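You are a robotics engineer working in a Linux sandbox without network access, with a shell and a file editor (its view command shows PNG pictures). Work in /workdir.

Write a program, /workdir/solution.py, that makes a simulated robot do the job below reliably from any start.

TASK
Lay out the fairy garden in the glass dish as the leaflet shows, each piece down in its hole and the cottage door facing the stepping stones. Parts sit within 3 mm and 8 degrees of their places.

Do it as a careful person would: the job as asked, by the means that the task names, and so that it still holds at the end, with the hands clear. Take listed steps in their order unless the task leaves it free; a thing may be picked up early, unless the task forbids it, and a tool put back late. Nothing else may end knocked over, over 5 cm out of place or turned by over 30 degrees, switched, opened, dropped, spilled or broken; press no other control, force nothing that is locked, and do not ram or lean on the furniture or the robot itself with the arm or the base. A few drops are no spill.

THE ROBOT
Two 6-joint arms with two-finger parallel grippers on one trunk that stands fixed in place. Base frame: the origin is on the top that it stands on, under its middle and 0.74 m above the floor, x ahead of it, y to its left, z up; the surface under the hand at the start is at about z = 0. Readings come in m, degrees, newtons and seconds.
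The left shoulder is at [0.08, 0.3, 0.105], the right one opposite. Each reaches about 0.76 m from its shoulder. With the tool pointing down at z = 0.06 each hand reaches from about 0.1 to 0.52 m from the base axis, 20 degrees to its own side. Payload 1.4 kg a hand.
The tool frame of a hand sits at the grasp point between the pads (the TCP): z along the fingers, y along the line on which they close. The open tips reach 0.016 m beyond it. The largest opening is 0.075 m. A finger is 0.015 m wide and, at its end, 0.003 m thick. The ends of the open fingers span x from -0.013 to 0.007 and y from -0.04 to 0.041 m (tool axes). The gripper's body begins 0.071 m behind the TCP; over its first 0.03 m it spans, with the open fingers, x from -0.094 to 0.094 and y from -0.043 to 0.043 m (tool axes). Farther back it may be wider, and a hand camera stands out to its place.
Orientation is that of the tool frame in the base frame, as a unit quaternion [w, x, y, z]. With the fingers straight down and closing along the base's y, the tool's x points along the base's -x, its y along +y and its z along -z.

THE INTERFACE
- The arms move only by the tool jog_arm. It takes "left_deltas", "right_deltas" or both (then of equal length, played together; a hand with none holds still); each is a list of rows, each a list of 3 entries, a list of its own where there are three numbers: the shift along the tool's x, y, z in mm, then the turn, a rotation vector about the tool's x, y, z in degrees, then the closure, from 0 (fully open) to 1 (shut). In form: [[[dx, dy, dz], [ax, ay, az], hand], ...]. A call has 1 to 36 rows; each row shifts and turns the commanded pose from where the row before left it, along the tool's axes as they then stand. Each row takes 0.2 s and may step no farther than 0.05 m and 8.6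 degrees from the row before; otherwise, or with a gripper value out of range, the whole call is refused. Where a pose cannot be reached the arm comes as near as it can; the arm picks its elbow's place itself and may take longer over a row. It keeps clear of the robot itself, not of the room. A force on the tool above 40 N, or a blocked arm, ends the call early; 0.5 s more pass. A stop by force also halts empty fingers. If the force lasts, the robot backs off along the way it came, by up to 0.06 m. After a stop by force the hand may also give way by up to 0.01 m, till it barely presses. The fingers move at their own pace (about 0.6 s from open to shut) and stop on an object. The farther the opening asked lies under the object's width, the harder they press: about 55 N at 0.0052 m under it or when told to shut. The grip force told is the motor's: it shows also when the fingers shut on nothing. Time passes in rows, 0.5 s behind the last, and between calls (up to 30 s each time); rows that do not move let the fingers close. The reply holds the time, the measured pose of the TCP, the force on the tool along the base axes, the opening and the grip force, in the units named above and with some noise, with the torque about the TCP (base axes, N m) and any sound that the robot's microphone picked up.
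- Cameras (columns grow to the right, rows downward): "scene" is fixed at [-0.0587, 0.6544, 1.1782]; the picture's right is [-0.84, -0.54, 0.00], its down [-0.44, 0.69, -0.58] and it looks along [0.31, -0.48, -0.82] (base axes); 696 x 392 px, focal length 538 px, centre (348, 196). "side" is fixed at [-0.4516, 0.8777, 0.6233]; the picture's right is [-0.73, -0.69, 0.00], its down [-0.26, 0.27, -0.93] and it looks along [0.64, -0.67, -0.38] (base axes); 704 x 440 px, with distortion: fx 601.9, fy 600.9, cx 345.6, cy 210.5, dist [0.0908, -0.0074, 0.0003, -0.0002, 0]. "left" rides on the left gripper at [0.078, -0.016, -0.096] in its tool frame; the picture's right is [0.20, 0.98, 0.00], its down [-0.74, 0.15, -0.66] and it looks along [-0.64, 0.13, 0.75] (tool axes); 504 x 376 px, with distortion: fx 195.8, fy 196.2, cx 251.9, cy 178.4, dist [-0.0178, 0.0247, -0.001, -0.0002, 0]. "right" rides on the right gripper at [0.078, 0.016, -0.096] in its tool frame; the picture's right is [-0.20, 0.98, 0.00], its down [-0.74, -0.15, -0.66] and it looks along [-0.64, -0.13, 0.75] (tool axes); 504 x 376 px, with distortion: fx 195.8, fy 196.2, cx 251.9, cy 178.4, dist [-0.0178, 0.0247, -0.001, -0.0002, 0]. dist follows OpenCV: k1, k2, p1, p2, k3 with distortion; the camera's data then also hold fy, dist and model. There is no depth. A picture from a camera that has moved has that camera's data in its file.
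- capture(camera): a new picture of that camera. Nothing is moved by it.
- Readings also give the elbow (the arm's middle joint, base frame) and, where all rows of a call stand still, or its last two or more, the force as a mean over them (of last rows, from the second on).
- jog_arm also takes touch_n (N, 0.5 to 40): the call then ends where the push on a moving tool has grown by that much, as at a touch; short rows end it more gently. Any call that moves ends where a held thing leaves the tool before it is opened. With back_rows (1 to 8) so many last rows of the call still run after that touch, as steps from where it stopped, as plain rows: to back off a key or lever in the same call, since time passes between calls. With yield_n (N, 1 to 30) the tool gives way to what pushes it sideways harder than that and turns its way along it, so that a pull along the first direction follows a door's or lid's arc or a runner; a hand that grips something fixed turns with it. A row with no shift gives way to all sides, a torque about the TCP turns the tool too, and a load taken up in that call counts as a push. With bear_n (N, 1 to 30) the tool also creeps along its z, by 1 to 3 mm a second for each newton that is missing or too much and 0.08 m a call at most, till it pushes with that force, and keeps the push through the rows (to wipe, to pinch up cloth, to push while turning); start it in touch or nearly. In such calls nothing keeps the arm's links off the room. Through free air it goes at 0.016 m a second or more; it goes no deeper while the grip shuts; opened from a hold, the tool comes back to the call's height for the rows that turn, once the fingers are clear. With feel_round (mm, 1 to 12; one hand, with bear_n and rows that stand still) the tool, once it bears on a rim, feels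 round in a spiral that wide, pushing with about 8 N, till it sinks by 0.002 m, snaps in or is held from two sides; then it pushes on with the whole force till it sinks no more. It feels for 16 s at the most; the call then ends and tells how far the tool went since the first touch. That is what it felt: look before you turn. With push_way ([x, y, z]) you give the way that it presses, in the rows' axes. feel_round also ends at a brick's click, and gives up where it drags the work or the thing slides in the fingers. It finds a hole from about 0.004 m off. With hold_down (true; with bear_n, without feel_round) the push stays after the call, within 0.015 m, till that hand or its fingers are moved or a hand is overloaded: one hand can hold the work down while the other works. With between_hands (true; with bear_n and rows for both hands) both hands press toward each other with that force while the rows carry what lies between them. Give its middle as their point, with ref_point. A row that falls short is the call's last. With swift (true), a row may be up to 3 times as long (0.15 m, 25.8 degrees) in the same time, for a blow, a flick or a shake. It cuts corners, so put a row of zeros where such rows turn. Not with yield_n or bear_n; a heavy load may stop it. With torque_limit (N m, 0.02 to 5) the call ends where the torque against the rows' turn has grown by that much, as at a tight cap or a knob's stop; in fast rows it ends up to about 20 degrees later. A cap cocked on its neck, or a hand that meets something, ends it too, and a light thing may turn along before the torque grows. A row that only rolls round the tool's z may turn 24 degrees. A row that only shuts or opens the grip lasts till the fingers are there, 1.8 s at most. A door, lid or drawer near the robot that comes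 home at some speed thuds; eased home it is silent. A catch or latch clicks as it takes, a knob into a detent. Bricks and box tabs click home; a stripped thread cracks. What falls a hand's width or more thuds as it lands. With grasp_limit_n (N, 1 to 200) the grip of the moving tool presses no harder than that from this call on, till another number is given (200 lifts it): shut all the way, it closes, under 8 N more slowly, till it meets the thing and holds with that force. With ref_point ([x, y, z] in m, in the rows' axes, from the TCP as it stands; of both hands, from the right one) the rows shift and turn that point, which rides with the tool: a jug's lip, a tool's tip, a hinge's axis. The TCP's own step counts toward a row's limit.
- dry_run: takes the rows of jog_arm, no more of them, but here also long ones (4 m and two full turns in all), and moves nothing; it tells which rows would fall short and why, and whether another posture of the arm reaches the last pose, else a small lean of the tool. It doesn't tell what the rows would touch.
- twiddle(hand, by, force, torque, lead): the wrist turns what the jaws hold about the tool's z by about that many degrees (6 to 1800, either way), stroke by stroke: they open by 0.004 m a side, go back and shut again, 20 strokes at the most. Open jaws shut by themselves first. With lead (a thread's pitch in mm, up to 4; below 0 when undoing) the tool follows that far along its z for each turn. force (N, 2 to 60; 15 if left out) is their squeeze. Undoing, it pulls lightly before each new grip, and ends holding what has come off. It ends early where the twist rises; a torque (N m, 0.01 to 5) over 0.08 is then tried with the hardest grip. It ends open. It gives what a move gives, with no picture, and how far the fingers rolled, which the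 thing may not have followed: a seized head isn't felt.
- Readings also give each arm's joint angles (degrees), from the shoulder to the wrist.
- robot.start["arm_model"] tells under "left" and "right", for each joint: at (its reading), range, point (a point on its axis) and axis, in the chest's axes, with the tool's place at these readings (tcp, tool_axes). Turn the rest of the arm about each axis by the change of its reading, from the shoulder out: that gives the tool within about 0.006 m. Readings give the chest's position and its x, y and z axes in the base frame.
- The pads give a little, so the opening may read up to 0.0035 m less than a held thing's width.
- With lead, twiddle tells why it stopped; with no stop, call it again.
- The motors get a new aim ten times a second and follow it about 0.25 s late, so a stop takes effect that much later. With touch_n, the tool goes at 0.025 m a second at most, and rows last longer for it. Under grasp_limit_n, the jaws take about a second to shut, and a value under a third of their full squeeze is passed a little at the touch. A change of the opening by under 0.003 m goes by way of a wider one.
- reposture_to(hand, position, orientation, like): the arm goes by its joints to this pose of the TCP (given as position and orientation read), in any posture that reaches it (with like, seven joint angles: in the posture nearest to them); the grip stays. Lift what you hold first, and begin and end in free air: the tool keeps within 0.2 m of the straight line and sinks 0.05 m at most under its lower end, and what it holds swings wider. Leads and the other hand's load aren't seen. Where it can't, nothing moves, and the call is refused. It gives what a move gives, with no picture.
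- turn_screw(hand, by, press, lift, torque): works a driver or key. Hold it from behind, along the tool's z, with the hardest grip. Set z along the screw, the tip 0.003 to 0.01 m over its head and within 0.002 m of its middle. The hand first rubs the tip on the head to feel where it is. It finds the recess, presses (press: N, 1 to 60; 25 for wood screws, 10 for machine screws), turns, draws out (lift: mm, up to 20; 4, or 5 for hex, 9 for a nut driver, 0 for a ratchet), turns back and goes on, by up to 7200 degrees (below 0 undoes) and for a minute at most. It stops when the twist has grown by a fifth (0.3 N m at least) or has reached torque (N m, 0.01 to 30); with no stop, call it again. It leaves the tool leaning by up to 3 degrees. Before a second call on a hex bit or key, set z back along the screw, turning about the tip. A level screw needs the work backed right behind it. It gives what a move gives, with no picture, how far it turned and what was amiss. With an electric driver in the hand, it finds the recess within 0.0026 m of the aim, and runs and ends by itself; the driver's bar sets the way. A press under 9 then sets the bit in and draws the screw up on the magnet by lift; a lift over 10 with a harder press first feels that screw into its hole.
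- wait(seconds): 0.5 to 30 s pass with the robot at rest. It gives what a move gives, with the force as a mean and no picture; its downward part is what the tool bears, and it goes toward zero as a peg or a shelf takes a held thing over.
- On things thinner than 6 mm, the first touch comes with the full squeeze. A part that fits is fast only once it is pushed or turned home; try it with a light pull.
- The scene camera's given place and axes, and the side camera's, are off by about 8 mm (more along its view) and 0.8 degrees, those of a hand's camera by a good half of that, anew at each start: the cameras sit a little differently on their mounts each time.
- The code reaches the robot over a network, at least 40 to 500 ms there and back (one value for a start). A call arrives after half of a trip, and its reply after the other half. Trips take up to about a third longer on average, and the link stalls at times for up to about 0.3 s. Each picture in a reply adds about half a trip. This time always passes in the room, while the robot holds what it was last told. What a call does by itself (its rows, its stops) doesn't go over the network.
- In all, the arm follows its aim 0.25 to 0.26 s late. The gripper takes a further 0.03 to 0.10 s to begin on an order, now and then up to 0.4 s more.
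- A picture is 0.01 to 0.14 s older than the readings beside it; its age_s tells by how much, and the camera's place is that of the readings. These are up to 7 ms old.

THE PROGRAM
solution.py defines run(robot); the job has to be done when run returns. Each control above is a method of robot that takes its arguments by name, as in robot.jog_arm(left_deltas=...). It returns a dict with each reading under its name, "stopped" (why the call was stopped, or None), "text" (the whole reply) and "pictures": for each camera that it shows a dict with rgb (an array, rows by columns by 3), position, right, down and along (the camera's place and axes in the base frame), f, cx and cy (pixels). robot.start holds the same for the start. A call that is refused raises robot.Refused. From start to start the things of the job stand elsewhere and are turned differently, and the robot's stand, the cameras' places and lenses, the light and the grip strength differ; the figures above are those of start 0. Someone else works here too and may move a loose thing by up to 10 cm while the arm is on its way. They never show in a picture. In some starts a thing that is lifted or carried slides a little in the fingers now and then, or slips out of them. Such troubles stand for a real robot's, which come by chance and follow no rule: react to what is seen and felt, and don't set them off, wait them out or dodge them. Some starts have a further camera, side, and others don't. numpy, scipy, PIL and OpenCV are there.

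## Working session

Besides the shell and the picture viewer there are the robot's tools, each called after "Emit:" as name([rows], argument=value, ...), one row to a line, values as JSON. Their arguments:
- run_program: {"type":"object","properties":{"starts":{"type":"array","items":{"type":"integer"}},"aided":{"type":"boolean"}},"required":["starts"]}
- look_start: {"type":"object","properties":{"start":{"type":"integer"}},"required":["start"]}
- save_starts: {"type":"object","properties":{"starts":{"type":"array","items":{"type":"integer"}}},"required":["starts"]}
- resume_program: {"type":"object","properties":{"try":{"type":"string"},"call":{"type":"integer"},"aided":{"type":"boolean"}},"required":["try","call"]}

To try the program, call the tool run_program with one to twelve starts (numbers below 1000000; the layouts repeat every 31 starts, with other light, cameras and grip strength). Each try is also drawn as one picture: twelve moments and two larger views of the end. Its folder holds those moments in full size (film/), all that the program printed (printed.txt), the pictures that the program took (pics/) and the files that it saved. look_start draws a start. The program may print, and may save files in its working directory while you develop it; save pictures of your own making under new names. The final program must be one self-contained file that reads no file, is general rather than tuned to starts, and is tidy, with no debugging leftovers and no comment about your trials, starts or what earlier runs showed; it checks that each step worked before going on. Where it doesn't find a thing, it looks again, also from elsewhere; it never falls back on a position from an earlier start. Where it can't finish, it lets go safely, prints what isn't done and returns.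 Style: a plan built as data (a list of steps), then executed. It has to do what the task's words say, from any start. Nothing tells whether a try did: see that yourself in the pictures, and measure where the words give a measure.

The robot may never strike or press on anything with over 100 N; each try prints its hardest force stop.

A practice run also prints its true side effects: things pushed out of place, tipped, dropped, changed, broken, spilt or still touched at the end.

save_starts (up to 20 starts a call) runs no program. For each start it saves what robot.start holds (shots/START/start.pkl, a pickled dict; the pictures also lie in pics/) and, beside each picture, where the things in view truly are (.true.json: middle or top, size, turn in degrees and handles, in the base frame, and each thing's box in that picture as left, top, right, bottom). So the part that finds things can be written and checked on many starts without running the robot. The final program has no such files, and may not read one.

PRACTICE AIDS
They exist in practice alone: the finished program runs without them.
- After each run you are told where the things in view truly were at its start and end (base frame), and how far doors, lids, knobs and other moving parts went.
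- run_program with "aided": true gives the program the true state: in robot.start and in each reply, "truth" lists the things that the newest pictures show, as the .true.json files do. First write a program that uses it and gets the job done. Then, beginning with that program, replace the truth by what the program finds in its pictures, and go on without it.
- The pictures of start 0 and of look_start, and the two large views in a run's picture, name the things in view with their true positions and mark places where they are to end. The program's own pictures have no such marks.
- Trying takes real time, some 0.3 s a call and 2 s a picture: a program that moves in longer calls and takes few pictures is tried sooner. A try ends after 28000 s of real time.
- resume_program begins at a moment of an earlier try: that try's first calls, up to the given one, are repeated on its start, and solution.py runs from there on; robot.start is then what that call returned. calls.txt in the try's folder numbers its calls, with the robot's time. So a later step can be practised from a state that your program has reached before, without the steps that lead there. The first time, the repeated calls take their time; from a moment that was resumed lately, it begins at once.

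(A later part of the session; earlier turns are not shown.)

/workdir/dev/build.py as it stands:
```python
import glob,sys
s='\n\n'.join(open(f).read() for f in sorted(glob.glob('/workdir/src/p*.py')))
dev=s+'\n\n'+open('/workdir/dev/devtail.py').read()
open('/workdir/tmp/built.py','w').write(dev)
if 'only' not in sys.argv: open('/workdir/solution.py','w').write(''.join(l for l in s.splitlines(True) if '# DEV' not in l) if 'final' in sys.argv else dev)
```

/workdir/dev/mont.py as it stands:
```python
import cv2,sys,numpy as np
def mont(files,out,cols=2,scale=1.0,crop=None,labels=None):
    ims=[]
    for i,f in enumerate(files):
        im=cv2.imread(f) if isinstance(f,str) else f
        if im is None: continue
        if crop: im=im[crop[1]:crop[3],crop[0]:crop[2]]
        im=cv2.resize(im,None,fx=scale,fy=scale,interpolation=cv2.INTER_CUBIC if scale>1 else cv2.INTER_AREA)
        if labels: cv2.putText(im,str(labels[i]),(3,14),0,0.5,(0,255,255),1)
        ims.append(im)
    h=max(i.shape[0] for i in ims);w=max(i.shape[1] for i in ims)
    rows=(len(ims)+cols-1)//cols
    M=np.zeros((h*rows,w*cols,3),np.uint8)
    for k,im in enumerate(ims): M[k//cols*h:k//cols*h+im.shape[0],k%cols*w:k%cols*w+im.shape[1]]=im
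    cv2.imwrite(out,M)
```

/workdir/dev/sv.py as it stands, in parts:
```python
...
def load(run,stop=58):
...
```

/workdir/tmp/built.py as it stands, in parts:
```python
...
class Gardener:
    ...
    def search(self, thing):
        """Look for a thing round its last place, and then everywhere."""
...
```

```bash
cd /workdir/dev; python build.py; cat > pb.py <<'E'
from core import *
import re,collections
D=[]
for s in (5,13): D+=[(s,)+x for x in pickle.load(open(f'/workdir/runs/023_start{s}/probe.pkl','rb'))]
B=[];F=[];N=[];C=collections.Counter()
for s,side,Q,c,r in D:
    m=re.search(r'\(row (\d+): ([^;]*); short by ([\d.]+)',r)
    if not m: C['ok']+=1;F+=[(s,side,q,c) for q in Q[10:]];continue
    k=int(m[1]);C[m[2][-10:],k,m[3] if k==13 else '']+=1;F+=[(s,side,q,c) for q in Q[10:k]];N.append((s,side,Q[k],c))
    if k>11 and 'body' in m[2]: B.append((s,side,Q[k]+(Q[k-1]-Q[k])*float(m[3])/.04,c,m[2],Q[k-1],float(m[3])))
if __name__=='__main__': print(sorted(C.items(),key=str))
E
python pb.py | sed "s/bot's body//g; s/[\"']//g"; sed -i 's/F\[::9\]/F/' pb8.py; python pb8.py
```

```text
[(ok, 652), ((, 10, ), 14), ((, 11, ), 20), ((, 12, ), 79), ((, 13, 0.004), 30), ((, 13, 0.005), 35), ((, 13, 0.006), 28), ((, 13, 0.007), 9), ((, 13, 0.008), 17), ((, 13, 0.009), 27), ((, 13, 0.01), 28), ((, 13, 0.011), 29), ((, 13, 0.012), 26), ((, 13, 0.013), 24), ((, 13, 0.014), 31), ((, 13, 0.015), 28), ((, 13, 0.016), 24), ((, 13, 0.017), 18), ((, 13, 0.018), 22), ((, 13, 0.019), 21), ((, 13, 0.02), 27), ((, 13, 0.021), 28), ((, 13, 0.022), 24), ((, 13, 0.023), 24), ((, 13, 0.024), 18), ((, 13, 0.025), 26), ((, 13, 0.026), 24), ((, 13, 0.027), 25), ((, 13, 0.028), 18), ((, 13, 0.029), 17), ((, 13, 0.03), 36), ((, 13, 0.031), 26), ((, 13, 0.032), 27), ((, 13, 0.033), 23), ((,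 13, 0.034), 18), ((, 13, 0.035), 20), ((, 13, 0.036), 21), ((, 13, 0.037), 18), ((, 13, 0.038), 14), ((, 13, 0.039), 19), ((, 13, 0.04), 20), ((, 13, 0.041), 9), ((, 13, 0.042), 11), ((, 13, 0.043), 2), ((, 13, 0.044), 2), ((, 8, ), 2), ((, 9, ), 19)]
765 1717
plate-tip [-1.  4. 16.] blocked near floor 5
plate-body [29. 41. 57.] blocked near floor 12
plate-wrist [ 99. 109. 126.] blocked near floor 9
plate-cam [42. 54. 68.] blocked near floor 5
plate-fing [19. 23. 29.] blocked near floor 26
base-tip [24. 34. 44.] blocked near floor 18
base-body [22. 30. 42.] blocked near floor 16
base-wrist [ 60.  78. 100.] blocked near floor 8
base-cam [25. 32. 49.] blocked near floor 8
base-fing [22. 32. 41.] blocked near floor 26
l1-tip [ 2. 17. 24.] blocked near floor 55
l1-body [-9. -1.  5.] blocked near floor 55
l1-wrist [11. 18. 37.] blocked near floor 12
l1-cam [-9. -4.  3.] blocked near floor 26
l1-fing [-2.  3. 10.] blocked near floor 47
l2-tip [12. 20. 29.] blocked near floor 49
l2-body [-4.  4. 12.] blocked near floor 27
l2-wrist [21. 33. 50.] blocked near floor 12
l2-cam [-12.  -4.   4.] blocked near floor 22
l2-fing [ 6.  9. 15.] blocked near floor 58
```

```bash
cd /workdir && ls && ls src dev && wc -l src/*.py && ls runs | tail -20 && df -h . | tail -1 && nproc
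```

```text
dev
pics
runs
shots
solution.py
src
start0
tmp
dev:
__pycache__
at.py
ba.py
ba2.py
ba3.py
base.py
build.py
cal.py
cal2.py
ck.py
core.py
cov.py
cov2.py
cu.py
devtail.py
dims.py
door.py
ds.py
dump.py
e1.py
e2.py
e3.py
e4.py
e5.py
ed.py
edge.py
feas.py
fing.py
fr.py
fr2.py
geo.py
hist.py
k0.py
kc.py
kc2.py
kc3.py
kin.py
lay.py
ld.py
lg
ln.py
mont.py
mv.py
o1.py
o2.py
o3.py
pb.py
pb2.py
pb3.py
pb4.py
pb5.py
pb6.py
pb7.py
pb8.py
pr.py
pr2.py
pr3.py
q1.py
q2.py
q3.py
q4.py
q5.py
q6.py
rec.py
sc.py
sm.py
sv.py
t1.py
t2.py
top.py
truth.py
vis.py
wt.py

src:
p1_geometry.py
p2_shapes.py
p2b_kit.py
p3_vision.py
p4_belief.py
p5_world.py
p6_hand.py
p7_routes.py
p8_gardener.py
p9_plan.py
   163 src/p1_geometry.py
   162 src/p2_shapes.py
   113 src/p2b_kit.py
   235 src/p3_vision.py
   115 src/p4_belief.py
   390 src/p5_world.py
   378 src/p6_hand.py
   142 src/p7_routes.py
   394 src/p8_gardener.py
    36 src/p9_plan.py
  2128 total
019_start5
020_start1
020_start10
020_start2
020_start26
020_start5
020_start6
020_start8
020_start9
021_start11
021_start12
021_start13
021_start14
021_start17
021_start18
021_start20
021_start5
022_start5
023_start13
023_start5
/dev/vda        252G  9.4G   72G  12% /
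2
```

```bash
cd /workdir && cat src/p1*.py src/p2b*.py
```

```text
"""Lay out the fairy garden in the glass dish, step by step as the leaflet shows.

The hand cameras find every thing by matching a solid model of it. One Kalman filter holds
the places of the things together with the errors of the arms and cameras, so each picture
also calibrates the robot. PLAN, at the end of the file, lists the steps.
"""
import itertools
from collections import namedtuple
from functools import cached_property, lru_cache

import cv2
import numpy as np
from scipy.linalg import block_diag
from scipy.spatial import ConvexHull
from scipy.spatial.transform import Rotation

MM = 0.001
DEG = np.pi / 180
X, Y, Z = range(3)
UP = np.array([0.0, 0.0, 1.0])


# ----------------------------------------------------------------------------- geometry
# Poses are 4x4 matrices; most helpers also take stacks of them. A small change of a pose
# is six numbers: a turn about its own origin, then a shift, both in its parent's axes.

def shift(offset):
    offset = np.asarray(offset, float)
    pose = np.zeros(offset.shape[:-1] + (4, 4)) + np.eye(4)
    pose[..., :3, 3] = offset
    return pose


def turn(axis, angle):
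    angle = np.asarray(angle, float)
    i, j = (axis + 1) % 3, (axis + 2) % 3
    pose = np.zeros(angle.shape + (4, 4)) + np.eye(4)
    pose[..., i, i] = pose[..., j, j] = np.cos(angle)
    pose[..., j, i] = np.sin(angle)
    pose[..., i, j] = -pose[..., j, i]
    return pose


def origin(pose):
    return pose[..., :3, 3]


def raised(pose, height):
    return shift(np.multiply.outer(height, UP)) @ pose


def inverse(pose):
    result = np.zeros_like(pose)
    result[..., :3, :3] = np.swapaxes(pose[..., :3, :3], -1, -2)
    result[..., :3, 3] = -np.einsum("...ji,...j->...i", pose[..., :3, :3], origin(pose))
    result[..., 3, 3] = 1
    return result


def apply(pose, points):
    """Points (n x 3) of a pose's frame, in its parent's frame."""
    return points @ np.swapaxes(pose[..., :3, :3], -1, -2) + origin(pose)[..., None, :]


def nudged(pose, step):
    step = np.asarray(step, float)
    result = shift(origin(pose) + step[..., 3:])
    result[..., :3, :3] = Rotation.from_rotvec(step[..., :3]).as_matrix() @ pose[..., :3, :3]
    return result


def change(start, end):
    """The step that nudges one pose into another."""
    rotation = Rotation.from_matrix(end[..., :3, :3] @ np.swapaxes(start[..., :3, :3], -1, -2))
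    return np.concatenate([rotation.as_rotvec(), origin(end) - origin(start)], -1)


def near(pose, other, distance, angle):
    step = change(pose, other)
    return (length(step[..., 3:]) < distance) & (length(step[..., :3]) < angle)


def adjoint(pose):
    rotation = pose[:3, :3]
    x, y, z = origin(pose)
    result = np.zeros((6, 6))
    result[:3, :3] = result[3:, 3:] = rotation
    result[3:, :3] = np.array([[0, -z, y], [z, 0, -x], [-y, x, 0]]) @ rotation
    return result


def length(vector):
    return np.sqrt(np.square(vector).sum(-1))


def unit(vector):
    return vector / np.maximum(length(vector), 1e-12)[..., None]


def spread(tilt, yaw, across, height):
    """Standard deviations of a pose, from degrees and millimetres."""
    return np.array([tilt * DEG, tilt * DEG, yaw * DEG, across * MM, across * MM, height * MM])


def grid(*axes):
    """Every combination of the given values, one to a row."""
    return np.stack(np.meshgrid(*axes, indexing="ij"), -1).reshape(-1, len(axes)).astype(float)


# --------------------------------------------------------------------------- kinematics

SHOULDER = {"left": np.array([0.06, 0.3, 0.105]), "right": np.array([0.06, -0.3, 0.105])}
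JOINT_AXES = (Z, Y, Y, Y, X, Z)
JOINT_STEPS = shift([(0, 0, 0), (0.02, 0, 0), (0, 0, 0.264), (-0.06, 0, 0.245), (0, 0, 0.074), (0, 0, 0)])
WRIST_TO_TOOL = np.array([0.044, 0, 0.1663])
JOINT_LOW = np.array([-148, -88, 24, -88, -88, -118]) * DEG
JOINT_HIGH = np.array([148, 118, 175, 88, 88, 118]) * DEG
LINK_MASSES = np.array([0, 1.3, 1.0, 0.45, 0.4, 0.7])
LINK_CENTRES = shift([(0, 0, 0), (0, 0, 0.13), (-0.05, 0, 0.12), (-0.04, 0, 0.06), (0, 0, 0.01), (0.015, 0, 0.08)])


def link_poses(joints):
    """Poses of the six links and of the tool, from the shoulder."""
    poses, pose = [], np.eye(4)
    for k, axis in enumerate(JOINT_AXES):
        pose = pose @ JOINT_STEPS[k] @ turn(axis, joints[..., k])
        poses.append(pose)
    return poses + [pose @ shift(WRIST_TO_TOOL)]


def joint_angles(tool):
    """Joint angles for a tool pose given from the shoulder. Where it is too far, the elbow is just past its limit."""
    wrist = origin(tool) - tool[..., :3, :3] @ WRIST_TO_TOOL
    swing = np.arctan2(wrist[..., Y], wrist[..., X])
    local = turn(Z, -swing) @ tool
    lean = -np.arcsin(np.clip(local[..., Y, Z], -1, 1))
    pitch = np.arctan2(local[..., X, Z], local[..., Z, Z]) % (2 * np.pi)
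    rest = turn(X, -lean) @ turn(Y, -pitch) @ local
    roll = np.arctan2(rest[..., Y, X], rest[..., X, X])
    out = length(wrist[..., :2]) - 0.02 - 0.074 * np.sin(pitch)
    up = wrist[..., Z] - 0.074 * np.cos(pitch)
    upper, fore = 0.264, np.hypot(0.245, 0.06)
    cosine = (out ** 2 + up ** 2 - upper ** 2 - fore ** 2) / (2 * upper * fore)
    bend = np.arccos(np.clip(cosine, -1, np.cos(10 * DEG)))
    lift = np.arctan2(out, up) - np.arctan2(fore * np.sin(bend), upper + fore * np.cos(bend))
    elbow = bend + np.arctan2(0.06, 0.245)
    return np.stack([swing, lift, elbow, pitch - lift - elbow, lean, roll], -1)


def gravity_torques(joints):
    links = link_poses(joints)
    torques, mass, moment = [], 0.0, 0.0
    for k in reversed(range(6)):
        mass += LINK_MASSES[k]
        moment = moment + LINK_MASSES[k] * origin(links[k] @ LINK_CENTRES[k])
        lever, axis = moment - mass * origin(links[k]), links[k][..., :3, JOINT_AXES[k]]
        torques.append(9.8 * (lever[..., X] * axis[..., Y] - lever[..., Y] * axis[..., X]))
    return np.stack(torques[::-1], -1)


def joint_room(joints):
    """How far the tightest joint is from its limit; negative where out of reach."""
    return np.minimum(joints - JOINT_LOW, JOINT_HIGH - joints).min(-1)
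# ------------------------------------------------------------------------------ the kit

SOIL = 50
# The dish's holes: x, y, depth, and the radius or the two half sides. The cottage is at +y.
HOLES = {
    "pond": (78, -25, 6, 23.35),
    "door stone": (4, 0, 6, 13.35),
    "gate stone": (-3, -40, 6, 13.35),
    "cottage": (0, 50, 8, 23.1, 19.1),
    "right toadstool": (48, 18, 14, 6.1),
    "left toadstool": (-48, 14, 14, 6.1),
    "front toadstool": (-46, -36, 14, 6.1),
    "left fern": (-95, 52, 16, 18.3),
    "right fern": (95, 52, 16, 18.3),
    "moss": (-96, -26, 10, 19.35),
    "left fence": (-62, -75, 10, 27, 3.05),
    "right fence": (58, -75, 10, 27, 3.05),
}
# Seats on other pieces: that piece, the height of the seat on it, and its depth.
MOUNTS = {"cottage top": ("cottage", 33.1, 9), "roof peg": ("roof", 30, 11)}
# The plants: the radius and height of the plug, the profile of the leaves, and their roughness.
PLANTS = {"fern": (17, 30, ((5, 30), (17, 58), (14, 80)), 1.5), "moss": (18.1, 22, ((18.2, 22), (14, 31), (5, 36)), 3)}
HOLDER_SLOTS = shift([(50 * MM, 0, 11 * MM), (85 * MM, 0, 11 * MM)]) @ turn(Z, 90 * DEG)
GLASS_RIM = [Solid(wall) for side in (1, -1)
             for wall in (box(1.5, 92, 0, 56, x=133.5 * side), box(135, 1.5, 0, 56, y=90.5 * side))]


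@lru_cache
def dish_shape(filled=frozenset()):
    mouths = [ring(*size, SOIL, x, y, 24) if len(size) == 1 else rectangle(*size, SOIL, x, y)
              for name, (x, y, _, *size) in HOLES.items() if name not in filled]
    return Shape(Solid(box(135, 92, 0, SOIL), trust=0), Patch(rectangle(131, 88, SOIL), "soil", 0.05, darker=False),
                 *(Patch(mouth, "dark") for mouth in mouths), step=5)


def holder_shape():
    holes = [Patch(ring(7, 20, x, count=16), trust=2) for x in (-75, -30, 15)]
    return Shape(Solid(box(100, 37.5, 0, 20), "wood", trust=0.4), *holes, step=5)


def cottage_shape():
    def on_front(outline, paint):
        return Patch([(x, -18.2, z) for x, z in outline], paint, trust=0.5)
    door = on_front([(-5.6, 8), (5.6, 8), (5.6, 26), (2.5, 30), (-2.5, 30), (-5.6, 26)], "blue")
    windows = [on_front(rectangle(4.2, 5.2, 0, x, 25.3)[:, :2], "dark") for x in (-14.3, 14.3)]
    return Shape(Solid(box(22.1, 18.05, 0, 42.1), "cream"), Patch(rectangle(12.85, 8.8, 42.1)), door, *windows)


def roof_shape():
    tiles = Solid(np.vstack([rectangle(26.2, 22.5, 9), rectangle(26.1, 7.2, 30)]), "red")
    return Shape(tiles, Solid(box(12, 8, 0, 9), trust=0), Solid(turned((2.85, 30), (2.85, 41))))


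def toadstool_shape(paint):
    cap = turned((5, 28), (9, 29.8), (11.8, 31.7), (12, 34), (11.9, 37.5), (10.8, 41), (8.6, 43.6), (4.5, 45.5))
    return Shape(Solid(cap, paint), Solid(turned((4.9, 0), (4.9, 28)), "pale"))


def fence_shape():
    pickets = [np.vstack([box(3.5, 2, 11, 32.7, x), [(x, 2, 37.2), (x, -2, 37.2)]]) for x in np.arange(-2, 3) * 11.25]
    rails = [Solid(box(26, 2, 0, 11), trust=0.7), Solid(box(25, 1.5, 22.5, 26.5), trust=0.5)]
    return Shape(*rails, *(Solid(picket, "pale") for picket in pickets))


@lru_cache
def plant_shape(name, sunk=0):
    """A plug with its leaves. One that is `sunk` into the soil shows the mouth of its hole round it."""
    radius, height, leaves, rough = PLANTS[name]
    plug = Solid(turned((radius, 0), (radius + 0.2, height)), "dark")
    mouth = [Patch(ring(radius + 1.2, sunk))] if sunk else []
    return Shape(plug, Solid(turned(*leaves), "green", trust=0), *mouth, rough=rough)


def leaflet_shape():
    sheet = [(0, 210, 0), (0, -210, 0), (134, -210, 264), (134, 210, 264)]
    stand = Solid(sheet + [(193, 210, 0), (193, -210, 0)], trust=0)
    return Shape(stand, Patch(sheet, "paper", darker=False), step=12)


# A way to pinch a piece: the height on it, the turn of the jaws' line from its y, the width there,
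# what this grip costs more than the best one, how far the hand may be pitched about the jaws' line,
# and the slant of that line, which the piece takes on as the pads square it.
Grip = namedtuple("Grip", "height angle width cost pitches slant", defaults=(0, (-140, 140), 0))
SLANTS = (13, -13, 26, -26)
TOADSTOOL_GRIPS = (Grip(34, 0, 24), Grip(18, 0, 10, 10, (-120, -85)))

# mark: the paint that gives a thing away, and the height and radius of that patch of paint.
# yaws: the turns about its upright that leave it the same; none for a round thing.
# tips: the ways it can have fallen over, as turns about x and y.
Kind = namedtuple("Kind", "shape mark yaws tips grips", defaults=((), ()))
ROLLED = ((0, 90),)
LEANING = ((0, 30), (0, 55), (0, 77))
KINDS = {
    "dish": Kind(dish_shape(), ("soil", SOIL, (131, 88)), (0,)),
    "holder": Kind(holder_shape(), ("wood", 18, (100, 38)), (0,)),
    "leaflet": Kind(leaflet_shape(), ("paper", 0, (210,)), (0,)),
    "pond": Kind(Shape(Solid(turned((21.9, 0), (22, 16.1))), Patch(ring(17.8, 16.1), "blue", darker=False)),
                 ("blue", 16, 18), (), ROLLED, [Grip(14, 0, 44)]),
    "roof": Kind(roof_shape(), ("red", 20, 24), (0, 180), ((32, 0), (126, 0), (0, 90)),
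                 [Grip(18, 90, 52), Grip(9, 0, 45, 15)]),
    "fern": Kind(plant_shape("fern"), ("green", 52, 17), (), ROLLED, [Grip(25, 0, 36)]),
    "moss": Kind(plant_shape("moss"), ("green", 28, 18), (), ROLLED, [Grip(19, 0, 36), Grip(23, 0, 36, 10)]),
    "red toadstool": Kind(toadstool_shape("red"), ("red", 37, 12), (), LEANING, TOADSTOOL_GRIPS),
    "yellow toadstool": Kind(toadstool_shape("yellow"), ("yellow", 37, 12), (), LEANING, TOADSTOOL_GRIPS),
    "cottage": Kind(cottage_shape(), ("cream", 38, 22), (0,), ((90, 0), (-90, 0), (0, 90), (0, -90)),
                    [Grip(30, 0, 36), Grip(30, 90, 44)]),
    "chimney": Kind(Shape(Solid(turned((7.1, 0), (7.1, 19.7)), "terracotta"), Patch(ring(3.4, 19.7, count=16))),
                    ("terracotta", 13, 8), (), ROLLED,
                    [Grip(14, 0, 14), *(Grip(15, 0, 14, 6 + abs(slant) / 5, slant=slant) for slant in SLANTS)]),
    "stone": Kind(Shape(Solid(turned((11.9, 0), (11.95, 15)), "pale")), ("light", 15, 12), (), ROLLED,
                  [Grip(13.5, 0, 24), *(Grip(14, 0, 24, 12, slant=slant) for slant in SLANTS[:2])]),
    "fence": Kind(fence_shape(), ("light", 24, 20), (0, 180), ((90, 0),), [Grip(26, 90, 52), Grip(28, 0, 4, 10)]),
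}
```

```bash
cd /workdir && cat src/p6*.py
```

```text
# ----------------------------------------------------------------------------- obstacles

class Terrain:
    """The height of whatever stands on the table, widened by a series of margins."""

    CELL = 2 * MM
    MARGINS = (0, 1, 2, 4, 7, 10, 14)  # in cells
    CLUTTER_HEIGHT = 0.128
    WALL = 0.68

    def __init__(self, world, without=()):
        self.table_end = max(world.table_end, world.dish.centre[Y])
        heights = np.kron(world.clutter * np.float32(self.CLUTTER_HEIGHT), np.ones((2, 2), np.float32))
        x, y = np.indices(heights.shape) * self.CELL + TABLE[0, 0, :2, None, None]
        heights[np.hypot(x - 0.06, abs(y) - 0.3) < 0.045] = 0.1
        heights[np.hypot(x, y) < 0.05] = 0.09
        heights[(np.hypot(x + 0.02, y) < 0.04) | (x > self.WALL)] = 1
        for thing in world.things:
            for solid in thing.shape.solids if thing.ever_seen and not thing.held and thing not in without else ():
                self.stamp(heights, solid, thing.pose, x, y)
        for solid in GLASS_RIM if world.dish.ever_seen else ():
            self.stamp(heights, solid, world.dish.pose, x, y)
        kernels = [cv2.getStructuringElement(form, (3, 3)) for form in (cv2.MORPH_RECT, cv2.MORPH_CROSS)]
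        maps = [heights]
        for margin in range(1, self.MARGINS[-1] + 1):
            heights = cv2.dilate(heights, kernels[margin % 2])
            maps += [heights] * (margin in self.MARGINS)
        self.maps = np.stack(maps, -1)

    def stamp(self, heights, solid, pose, x, y):
        cells = cell_of(apply(pose, solid.corners), self.CELL)
        area = tuple(slice(max(low, 0), max(high + 1, 0)) for low, high in zip(cells.min(0), cells.max(0)))
        a, b, c, d = (solid.planes @ inverse(pose)).T
        c = np.where(abs(c) < 1e-6, 1e-6, c)
        limits = (0.5 * MM - a * x[area][..., None] - b * y[area][..., None] - d) / c
        top, bottom = limits[..., c > 0].min(-1), limits[..., c < 0].max(-1)
        heights[area] = np.where(top > bottom, np.maximum(heights[area], top), heights[area])

    def heights(self, points):
        """The height under each point, for each margin."""
        cells = np.clip(cell_of(points, self.CELL), 0, np.array(self.maps.shape[:2]) - 1)
        return self.maps[cells[..., 0], cells[..., 1]]

    def room(self, points, bulk):
        """How many margins a cloud of points clears; bulky points (1, 2) need wider ones."""
        headroom = np.array([0.5, 3, 6])[bulk, None] * MM + 0.4 * self.CELL * np.outer(bulk, self.MARGINS)
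        free = self.heights(points) < points[..., Z, None] - headroom
        return (free.sum(-1) - bulk).min(-1)


@lru_cache
def gripper_cloud(side, opening):
    """Points on the outside of a gripper and its camera, and the bulk of each."""
    levels = np.r_[16:-12:-4, -14:-67:-10]
    front, back, inner, outer = (np.interp(-levels, -FINGER[:, 0], column) for column in FINGER.T[1:])
    fingers = np.vstack([np.c_[x, sign * (y + opening / 2), levels] for sign in (1, -1)
                         for x in (front + 1, (front + back) / 2, back) for y in (inner, outer)])
    half = max(50, opening / 2 + 26)
    body = grid(np.linspace(-94, 6, 5), np.linspace(-half, half, 6), [-68, -110])
    wrist = np.vstack([ring(radius, z, x=-44, count=10) for radius, z in ((38, -135), (52, -166), (52, -200))])
    camera = grid([35, 62, 94], np.array([0, 32]) * (-1 if side == "left" else 1), [-82, -112])
    points = np.vstack([fingers, body, wrist, camera])
    return points * MM, np.digitize(-points[:, Z], (12, 60))


# ---------------------------------------------------------------------------------- hands

class Setback(Exception):
    """A part of a step did not work; the step may be tried again."""


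CAMERA_MOUNT = np.array([[0.20220, -0.73864, -0.64306, 0.0781], [0.97934, 0.15251, 0.13277, -0.016],
                         [0.0, -0.65662, 0.75422, -0.0967], [0, 0, 0, 1]])
WIDE_OPEN = 75 * MM
# What the left hand must keep out of. Boxes (middle, half sides): the arms' plates and the mast's foot.
# Capsules (ends, radius): the mast, and the parked right arm's base, upper arm and forearm.
ROBOT_BOXES = np.array([((60, 300, 0), (37, 112, 56)), ((60, -300, 0), (37, 112, 56)), ((0, 0, 0), (54, 46, 60))]) * MM
ROBOT_CAPSULES = [(np.array(start) * MM, np.array(end) * MM, radius * MM) for start, end, radius in (
    ((21, 0, 50), (-128, 0, 450), 23), ((60, -300, 0), (78, -308, 105), 50),
    ((78, -308, 105), (21, -282, 361), 50), ((0, -272, 420), (222, -376, 481), 50))]


def capsule_gap(points, start, end, radius):
    """How far each point stays outside a capsule."""
    axis, offset = end - start, points - start
    part = np.clip((offset * axis).sum(-1) / (axis * axis).sum(-1), 0, 1)
    return length(offset - part[..., None] * axis) - radius


def camera_pose(data):
    pose = shift(data["position"])
    pose[:3, :3] = Rotation.from_matrix(np.array([data["right"], data["down"], data["along"]]).T).as_matrix()
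    return pose


class Hand:
    """One arm. It tracks the pose it was last told (`aim`) and closes the loop on its readings."""

    ROW_SHIFT, ROW_TURN, ROWS = 40 * MM, 8 * DEG, 36
    # Friction stops a joint short of its aim: by about LEAD, when it comes in from the side of RUN_UP.
    RUN_UP = np.array([1.2, -1.8, -2, 2.4, 2.6, 1.2]) * DEG
    LEAD = np.array([-0.3, 0.42, 0.45, -0.58, -0.53, -0.33]) * DEG

    def __init__(self, robot, world, side):
        self.robot, self.world, self.side = robot, world, side
        self.mirror = 1 if side == "left" else -1
        self.mount = np.diag([1, self.mirror, 1, 1]) @ CAMERA_MOUNT @ np.diag([self.mirror, 1, 1, 1])
        self.tool = Tool(world.belief, side)
        self.camera = Frame(world.belief, self.tool, self.mount, spread(0.3, 0.3, 3.7, 4.3))
        self.load, self.grip, self.lead = None, 0.0, self.LEAD
        self.trail = []  # the last waypoints by which it came
        self.shunned = []  # poses at which something went wrong
        self.read(robot.start)
        self.aim, self.opening = self.joints, self.width
        self.astray = False  # whether the robot may have cut rows short, so that `aim` is not what it follows

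    @property
    def pose(self):
        self.tool.assume(self.joints)
        return self.tool.pose

    def read(self, reply):
        pose = shift(np.array(reply[self.side + "_position"]) - SHOULDER[self.side])
        pose[:3, :3] = Rotation.from_quat(np.roll(reply[self.side + "_orientation"], -1)).as_matrix()
        self.joints = joint_angles(pose)
        self.width = reply[self.side + "_gripper_width"]
        self.force = np.array(reply[self.side + "_contact_force"])  # DEV
        self.tool.assume(self.joints)

    def look(self):
        data = self.robot.capture(camera=self.side)["pictures"][self.side]
        self.joints = joint_angles(shift(-SHOULDER[self.side]) @ camera_pose(data) @ inverse(self.mount))
        return Picture(data, self.camera, self.joints, fingers_shape(round(self.width / MM)))

    def see_fingers(self, picture):
        """Learn from the fingers' outline how the camera sits on the hand."""
        picture.refresh()
        jacobian, doubt = self.world.belief.relation(self.tool, self.camera)
        fit = picture.match(picture.fingers, self.tool.pose, doubt)
        if fit and fit.score > 0.45:
            self.world.belief.correct(jacobian, *tempered(fit, picture, picture.fingers))

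    # --- commands

    def rows(self, waypoints):
        """Rows that take the joints through the waypoints, and the joints after each row."""
        path = [self.aim]
        for goal in np.clip(waypoints, JOINT_LOW + 0.3 * DEG, JOINT_HIGH - 0.3 * DEG):
            for count in itertools.count(1):
                joints = np.linspace(path[-1], goal, count + 1)
                poses = link_poses(joints)[-1]
                steps = change(poses[:-1], poses[1:])
                if length(steps[:, 3:]).max() < self.ROW_SHIFT and length(steps[:, :3]).max() < self.ROW_TURN:
                    break
            path += list(joints[1:])
        poses = link_poses(np.array(path))[-1]
        steps = change(np.eye(4), inverse(poses[:-1]) @ poses[1:])
        closure = float(np.clip(1 - self.opening / WIDE_OPEN, 0, 1))
        return [[(step[3:] / MM).tolist(), (step[:3] / DEG).tolist(), closure] for step in steps], path[1:]

    def drive(self, *waypoints):
        rows, path = self.rows(waypoints)
        for first in range(0, len(rows), self.ROWS):
            batch = slice(first, first + self.ROWS)
            try:
                reply = self.robot.jog_arm(**{self.side + "_deltas": rows[batch]})
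            except self.robot.Refused as refusal:
                raise Setback(f"a move of the {self.side} arm was refused: {refusal}") from refusal
            self.read(reply)
            self.aim = path[batch][-1]
            self.astray |= self.clearance(np.array(path[batch]), self.width).min() < 25 * MM
            load = self.load
            if load and self.width < max(0.3 * self.grip, 1.5 * MM):
                self.lose_load()
            if reply["stopped"] or "out of reach" in reply["text"] or abs(self.aim - self.joints).max() > 8 * DEG:
                log("STOPPED", reply["stopped"], [l for l in reply["text"].splitlines() if "reach" in l], (self.aim - self.joints) / DEG, self.width / MM, origin(self.pose) / MM, self.force)  # DEV
                self.aim, self.astray = self.joints, True
                self.regain()
                if self.load is load:
                    raise self.balk(self.tool.pose_at(path[-1]), f"stopped short ({reply['stopped'] or 'out of reach'})")
            if self.load is not load:
                raise Setback(f"the {load.name} slipped out of the fingers")

    def balk(self, pose, trouble):
        """A setback at a pose, which later plans will avoid."""
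        self.shunned.append(pose)
        return Setback(f"the {self.side} hand {trouble}")

    def lose_load(self):
        """Note that the held piece has fallen, to somewhere under the hand."""
        below = origin(self.pose) * (1, 1, 0)
        self.load.put(shift(below + UP * self.world.support(below[None], self.load)), np.zeros(6))
        self.load.known = False
        self.load = None

    def regain(self):
        """If the aim may be astray, make the pose that the arm has the pose that it is told."""
        if not self.astray:
            return
        pose = shift(SHOULDER[self.side]) @ link_poses(self.joints)[-1]
        orientation = np.roll(Rotation.from_matrix(pose[:3, :3]).as_quat(), 1)
        try:
            reply = self.robot.reposture_to(hand=self.side, position=origin(pose).tolist(), orientation=orientation.tolist())
        except self.robot.Refused:
            log("regain refused")  # DEV
            return
        self.aim, self.astray = self.joints, False
        self.read(reply)
        log("   regained", (self.aim - self.joints) / DEG)  # DEV

    def jaws(self, opening):
        if abs(min(opening, WIDE_OPEN) - self.opening) > 0.5 * MM:
            self.opening = min(opening, WIDE_OPEN)
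            self.drive(self.aim)

    # --- long moves

    def clearance(self, joints, opening):
        """About how far the hand is, at these joints, from where the robot stops it to keep clear of itself."""
        links = [shift(SHOULDER[self.side]) @ link for link in link_poses(joints)]
        as_left = (1, self.mirror, 1)
        points = apply(links[-1], gripper_cloud(self.side, round(opening / MM))[0][::-2]) * as_left
        shoulder, elbow, wrist = (origin(link)[:, None] * as_left for link in links[1:4])
        forearm = elbow + (wrist - elbow) * np.linspace(0, 1, 9)[:, None]
        own = [(SHOULDER["left"] * (1, 1, 0), shoulder, 0.047), (shoulder, elbow, 0.043)]
        return np.min([capsule_gap(points, *capsule).min(1) for capsule in own + ROBOT_CAPSULES]
                      + [capsule_gap(forearm, *capsule).min(1) - 0.05 for capsule in ROBOT_CAPSULES]
                      + [(abs(points - middle) - half).max(-1).min(1) for middle, half in ROBOT_BOXES], 0)

    def leeway(self, joints, opening):
        """That clearance, counted like the terrain's margins."""
        return 2 + np.ceil(self.clearance(joints, opening) / (5 * MM)).astype(int)

    def room(self, joints, terrain, opening=None, laden=True):
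        """How many of the terrain's margins the hand clears at these joints; 0 or less if it can't be there."""
        opening = self.width if opening is None else opening
        points, bulk = gripper_cloud(self.side, round(opening / MM))
        if self.load and laden:
            corners = apply(self.load.local, self.load.shape.edges.point[::4])
            points, bulk = np.vstack([points, corners]), np.r_[bulk, np.ones(len(corners), int)]
        room = np.zeros(len(joints), int)
        possible = joint_room(joints) > 2 * DEG
        if possible.any():
            cloud = apply(self.tool.pose_at(joints[possible]), points)
            room[possible] = np.minimum(terrain.room(cloud, bulk), self.leeway(joints[possible], opening))
        return room

    def stance(self, swing, radius, height, tilt, roll=0, lean=0):
        """Joints for a pose given round the shoulder, in degrees and metres; outwards is positive."""
        pose = (turn(Z, self.mirror * swing * DEG) @ shift((radius, 0, height - SHOULDER[self.side][Z]))
                @ turn(Y, -tilt * DEG) @ turn(X, lean * DEG) @ turn(Z, self.mirror * roll * DEG) @ turn(Y, np.pi))
        return joint_angles(pose)

    def vantage(self, point, bearing, distance, terrain):
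        """Joints from which the camera sees a point past the fingers, from about that side, and their cost."""
        veer, slant, farther, roll = grid((0, -25, 25, -50, 50, -90, 90, -135, 135, 180), (50, 38, 26, 12),
                                          (0, 0.03, 0.06, 0.1, 0.15), np.arange(0, 360, 30)).T
        poses = (shift(point) @ turn(Z, bearing + veer * DEG) @ turn(Y, slant * DEG) @ shift(np.outer(distance + farther, UP))
                 @ turn(Z, roll * DEG) @ turn(Y, 197 * DEG) @ shift(-origin(self.mount)))
        joints = self.tool.joints_for(poses)
        costs = ((veer / 35) ** 2 + ((slant - 38) / 14) ** 2 + farther / 0.03 - 4 * (-1 - poses[:, Z, Z])
                 + 0.3 * abs(joints - self.joints).max(1))
        usable = np.flatnonzero((joint_room(joints) > 5 * DEG) & (joints[:, 2] > 40 * DEG) & (poses[:, Z, 3] > 0.11))
        usable = usable[np.argsort(costs[usable])[:300]]
        usable = usable[self.room(joints[usable], terrain) >= 5]
        usable = usable[self.room(self.tool.joints_for(raised(poses[usable], -15 * MM)), terrain) >= 4]
        return (costs[usable[0]], joints[usable[0]]) if len(usable) else (np.inf, None)

    def aloft(self, joints, height, radius=None):
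        """Joints above a pose, with the hand tipped outwards no more than that height needs."""
        pose = self.tool.pose_at(joints)
        out = (origin(pose) - SHOULDER[self.side]) * (1, 1, 0)
        move = max(height - pose[Z, 3], 0) * UP + (unit(out) * radius - out if radius else 0)
        tips = np.outer(np.arange(0, 70, 4) * DEG, np.cross(unit(out), UP))
        options = self.tool.joints_for(nudged(pose, np.c_[tips, np.tile(move, (len(tips), 1))]))
        options[:, 5] = np.clip(options[:, 5], JOINT_LOW[5] + 4 * DEG, JOINT_HIGH[5] - 4 * DEG)
        return options[np.argmax(joint_room(options) > 3 * DEG)]

    def travel(self, goal, terrain, opening=None):
        """Go to these joints by the lowest way that keeps well clear of everything, and set the jaws on the way."""
        self.regain()
        way = self.way_to(goal, terrain, max(opening or 0, self.width))
        if not way and self.trail:
            trail, self.trail = self.trail, []
            self.drive(*np.repeat(trail[::-1], 2, 0))
            way = self.way_to(goal, terrain, max(opening or 0, self.width))
        if not way:
            raise self.balk(self.tool.pose_at(goal), "finds no free way")
        self.trail = (self.trail + way)[-2 if len(way) > 1 else -4:]
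        if opening and len(way) > 1 and self.pose[Z, 3] < 0.11:
            self.drive(way.pop(0))
        self.opening = opening or self.opening
        self.drive(*np.repeat(way, 2, 0))

    def way_to(self, goal, terrain, opening):
        start, end = origin(self.pose), origin(self.tool.pose_at(goal))
        ways = [[goal]] if min(start[Z], end[Z]) > 0.115 or length((end - start)[:2]) < 0.03 else []
        ways += [[self.aloft(self.joints, height, radius), self.aloft(goal, height, radius), goal]
                 for radius in (None, 0.3) for height in (0.105, 0.13, 0.155, 0.18, 0.21, 0.25)]
        rated = []
        for way in ways:
            joints = np.vstack([np.linspace(a, b, 2 + int(abs(b - a).max() / (2 * DEG)))
                                for a, b in itertools.pairwise([self.joints, *way])])
            places = origin(link_poses(joints)[-1])
            away = np.minimum(length(places - places[0]), length(places - places[-1]))
            sagging = self.tool.joints_for(raised(self.tool.pose_at(joints), -np.minimum(0.3 * away, 14 * MM)))
            sagging = np.clip(sagging, JOINT_LOW + 2.1 * DEG, JOINT_HIGH - 2.1 * DEG)
            lack = np.minimum(2 + away / 0.03, 5).astype(int) - self.room(sagging, terrain, opening)
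            rated.append((lack[away > 5 * MM].max(initial=0), len(rated), way))
            if rated[-1][0] <= 0 and self.can_follow(way):
                return way
        for lack, _, way in sorted(rated):
            if 0 < lack < 4 and self.can_follow(way):
                log("tight way", lack, _)  # DEV
                return way
        return None

    def can_follow(self, way):
        rows = self.rows(way)[0]
        if len(rows) > self.ROWS:
            poses = link_poses(np.vstack([np.linspace(a, b, 11) for a, b in itertools.pairwise([self.aim, *way])]))[-1]
            steps = change(np.eye(4), inverse(poses[:-1]) @ poses[1:])
            rows = [[(step[3:] / MM).tolist(), (step[:3] / DEG).tolist(), rows[0][2]] for step in steps]
        reply = self.robot.dry_run(**{self.side + "_deltas": rows})
        if f"{self.side} hand would fall short" in reply: log("DRY", reply["text"][:500])  # DEV
        return f"{self.side} hand would fall short" not in reply

    # --- short moves

    def swoop(self, pose, point):
        """Bring a point of the hand down on a pose with all joints in motion, so that each stops at its usual lead."""
        self.regain()
        joints = self.tool.joints_for(pose)
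        if joint_room(joints) < 0:
            raise self.balk(pose, "does not reach its place")
        places = apply(link_poses(joints + 1e-4 * np.eye(7, 6))[-1], point[None])[:, 0]
        slopes = (places[:6] - places[6]).T / 1e-4
        run_up = self.RUN_UP + np.linalg.pinv(slopes) @ (18 * MM * UP - slopes @ self.RUN_UP)
        way = joints + self.lead + np.outer((1, 1, 0.66, 0.33, 0), run_up)
        if self.clearance(way, self.width).min() < 30 * MM and not self.can_follow(way):
            raise self.balk(pose, "would come too near the robot")
        self.drive(*way)
        unusual = self.aim - self.joints - self.LEAD
        self.astray |= abs(unusual).max() > 1.3 * DEG
        self.lead = (self.lead + self.LEAD + unusual.clip(-DEG, DEG)) / 2

    def hover(self, pose, point, tolerance):
        """Swoop until a point of the hand is plumb with its place at that pose."""
        for attempt in range(7):
            self.swoop(pose, point)
            miss = (apply(pose, point[None]) - apply(self.pose, point[None]))[0]
            if length(miss[:2]) < tolerance * (1 + 0.1 * attempt):
                break
        log("   hover", attempt, miss / MM, change(self.pose, pose)[:3] / DEG)  # DEV
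        if length(miss[:2]) > 5 * MM:
            raise self.balk(pose, "does not get to its place")

    def rise(self, height):
        """Aim straight up by that much, or down if it is negative."""
        steps = np.linspace(0, height, 2 + int(abs(height) / (8 * MM)))
        joints = self.tool.joints_for(raised(self.tool.pose_at(self.aim), steps))
        self.drive(*(self.aim + joints[1:] - joints[0]))

    def sink(self, level, push):
        """Go down to that level, or until the aim is `push` lower than the hand gets; returns that lag."""
        lag = 0.0
        for _ in range(15):
            start = self.pose[Z, 3]
            if start < level + 0.8 * MM or lag > push - 0.5 * MM:
                break
            step = np.clip(0.8 * (start - level), 1.5 * MM, push + 2 * MM - lag)
            self.rise(-step)
            lag = max(lag + step - start + self.pose[Z, 3], 0)
        return lag

    def relax(self):
        """Stop pushing, without moving."""
        self.drive(self.joints + np.clip(self.aim - self.joints, -0.3 * DEG, 0.3 * DEG))
```

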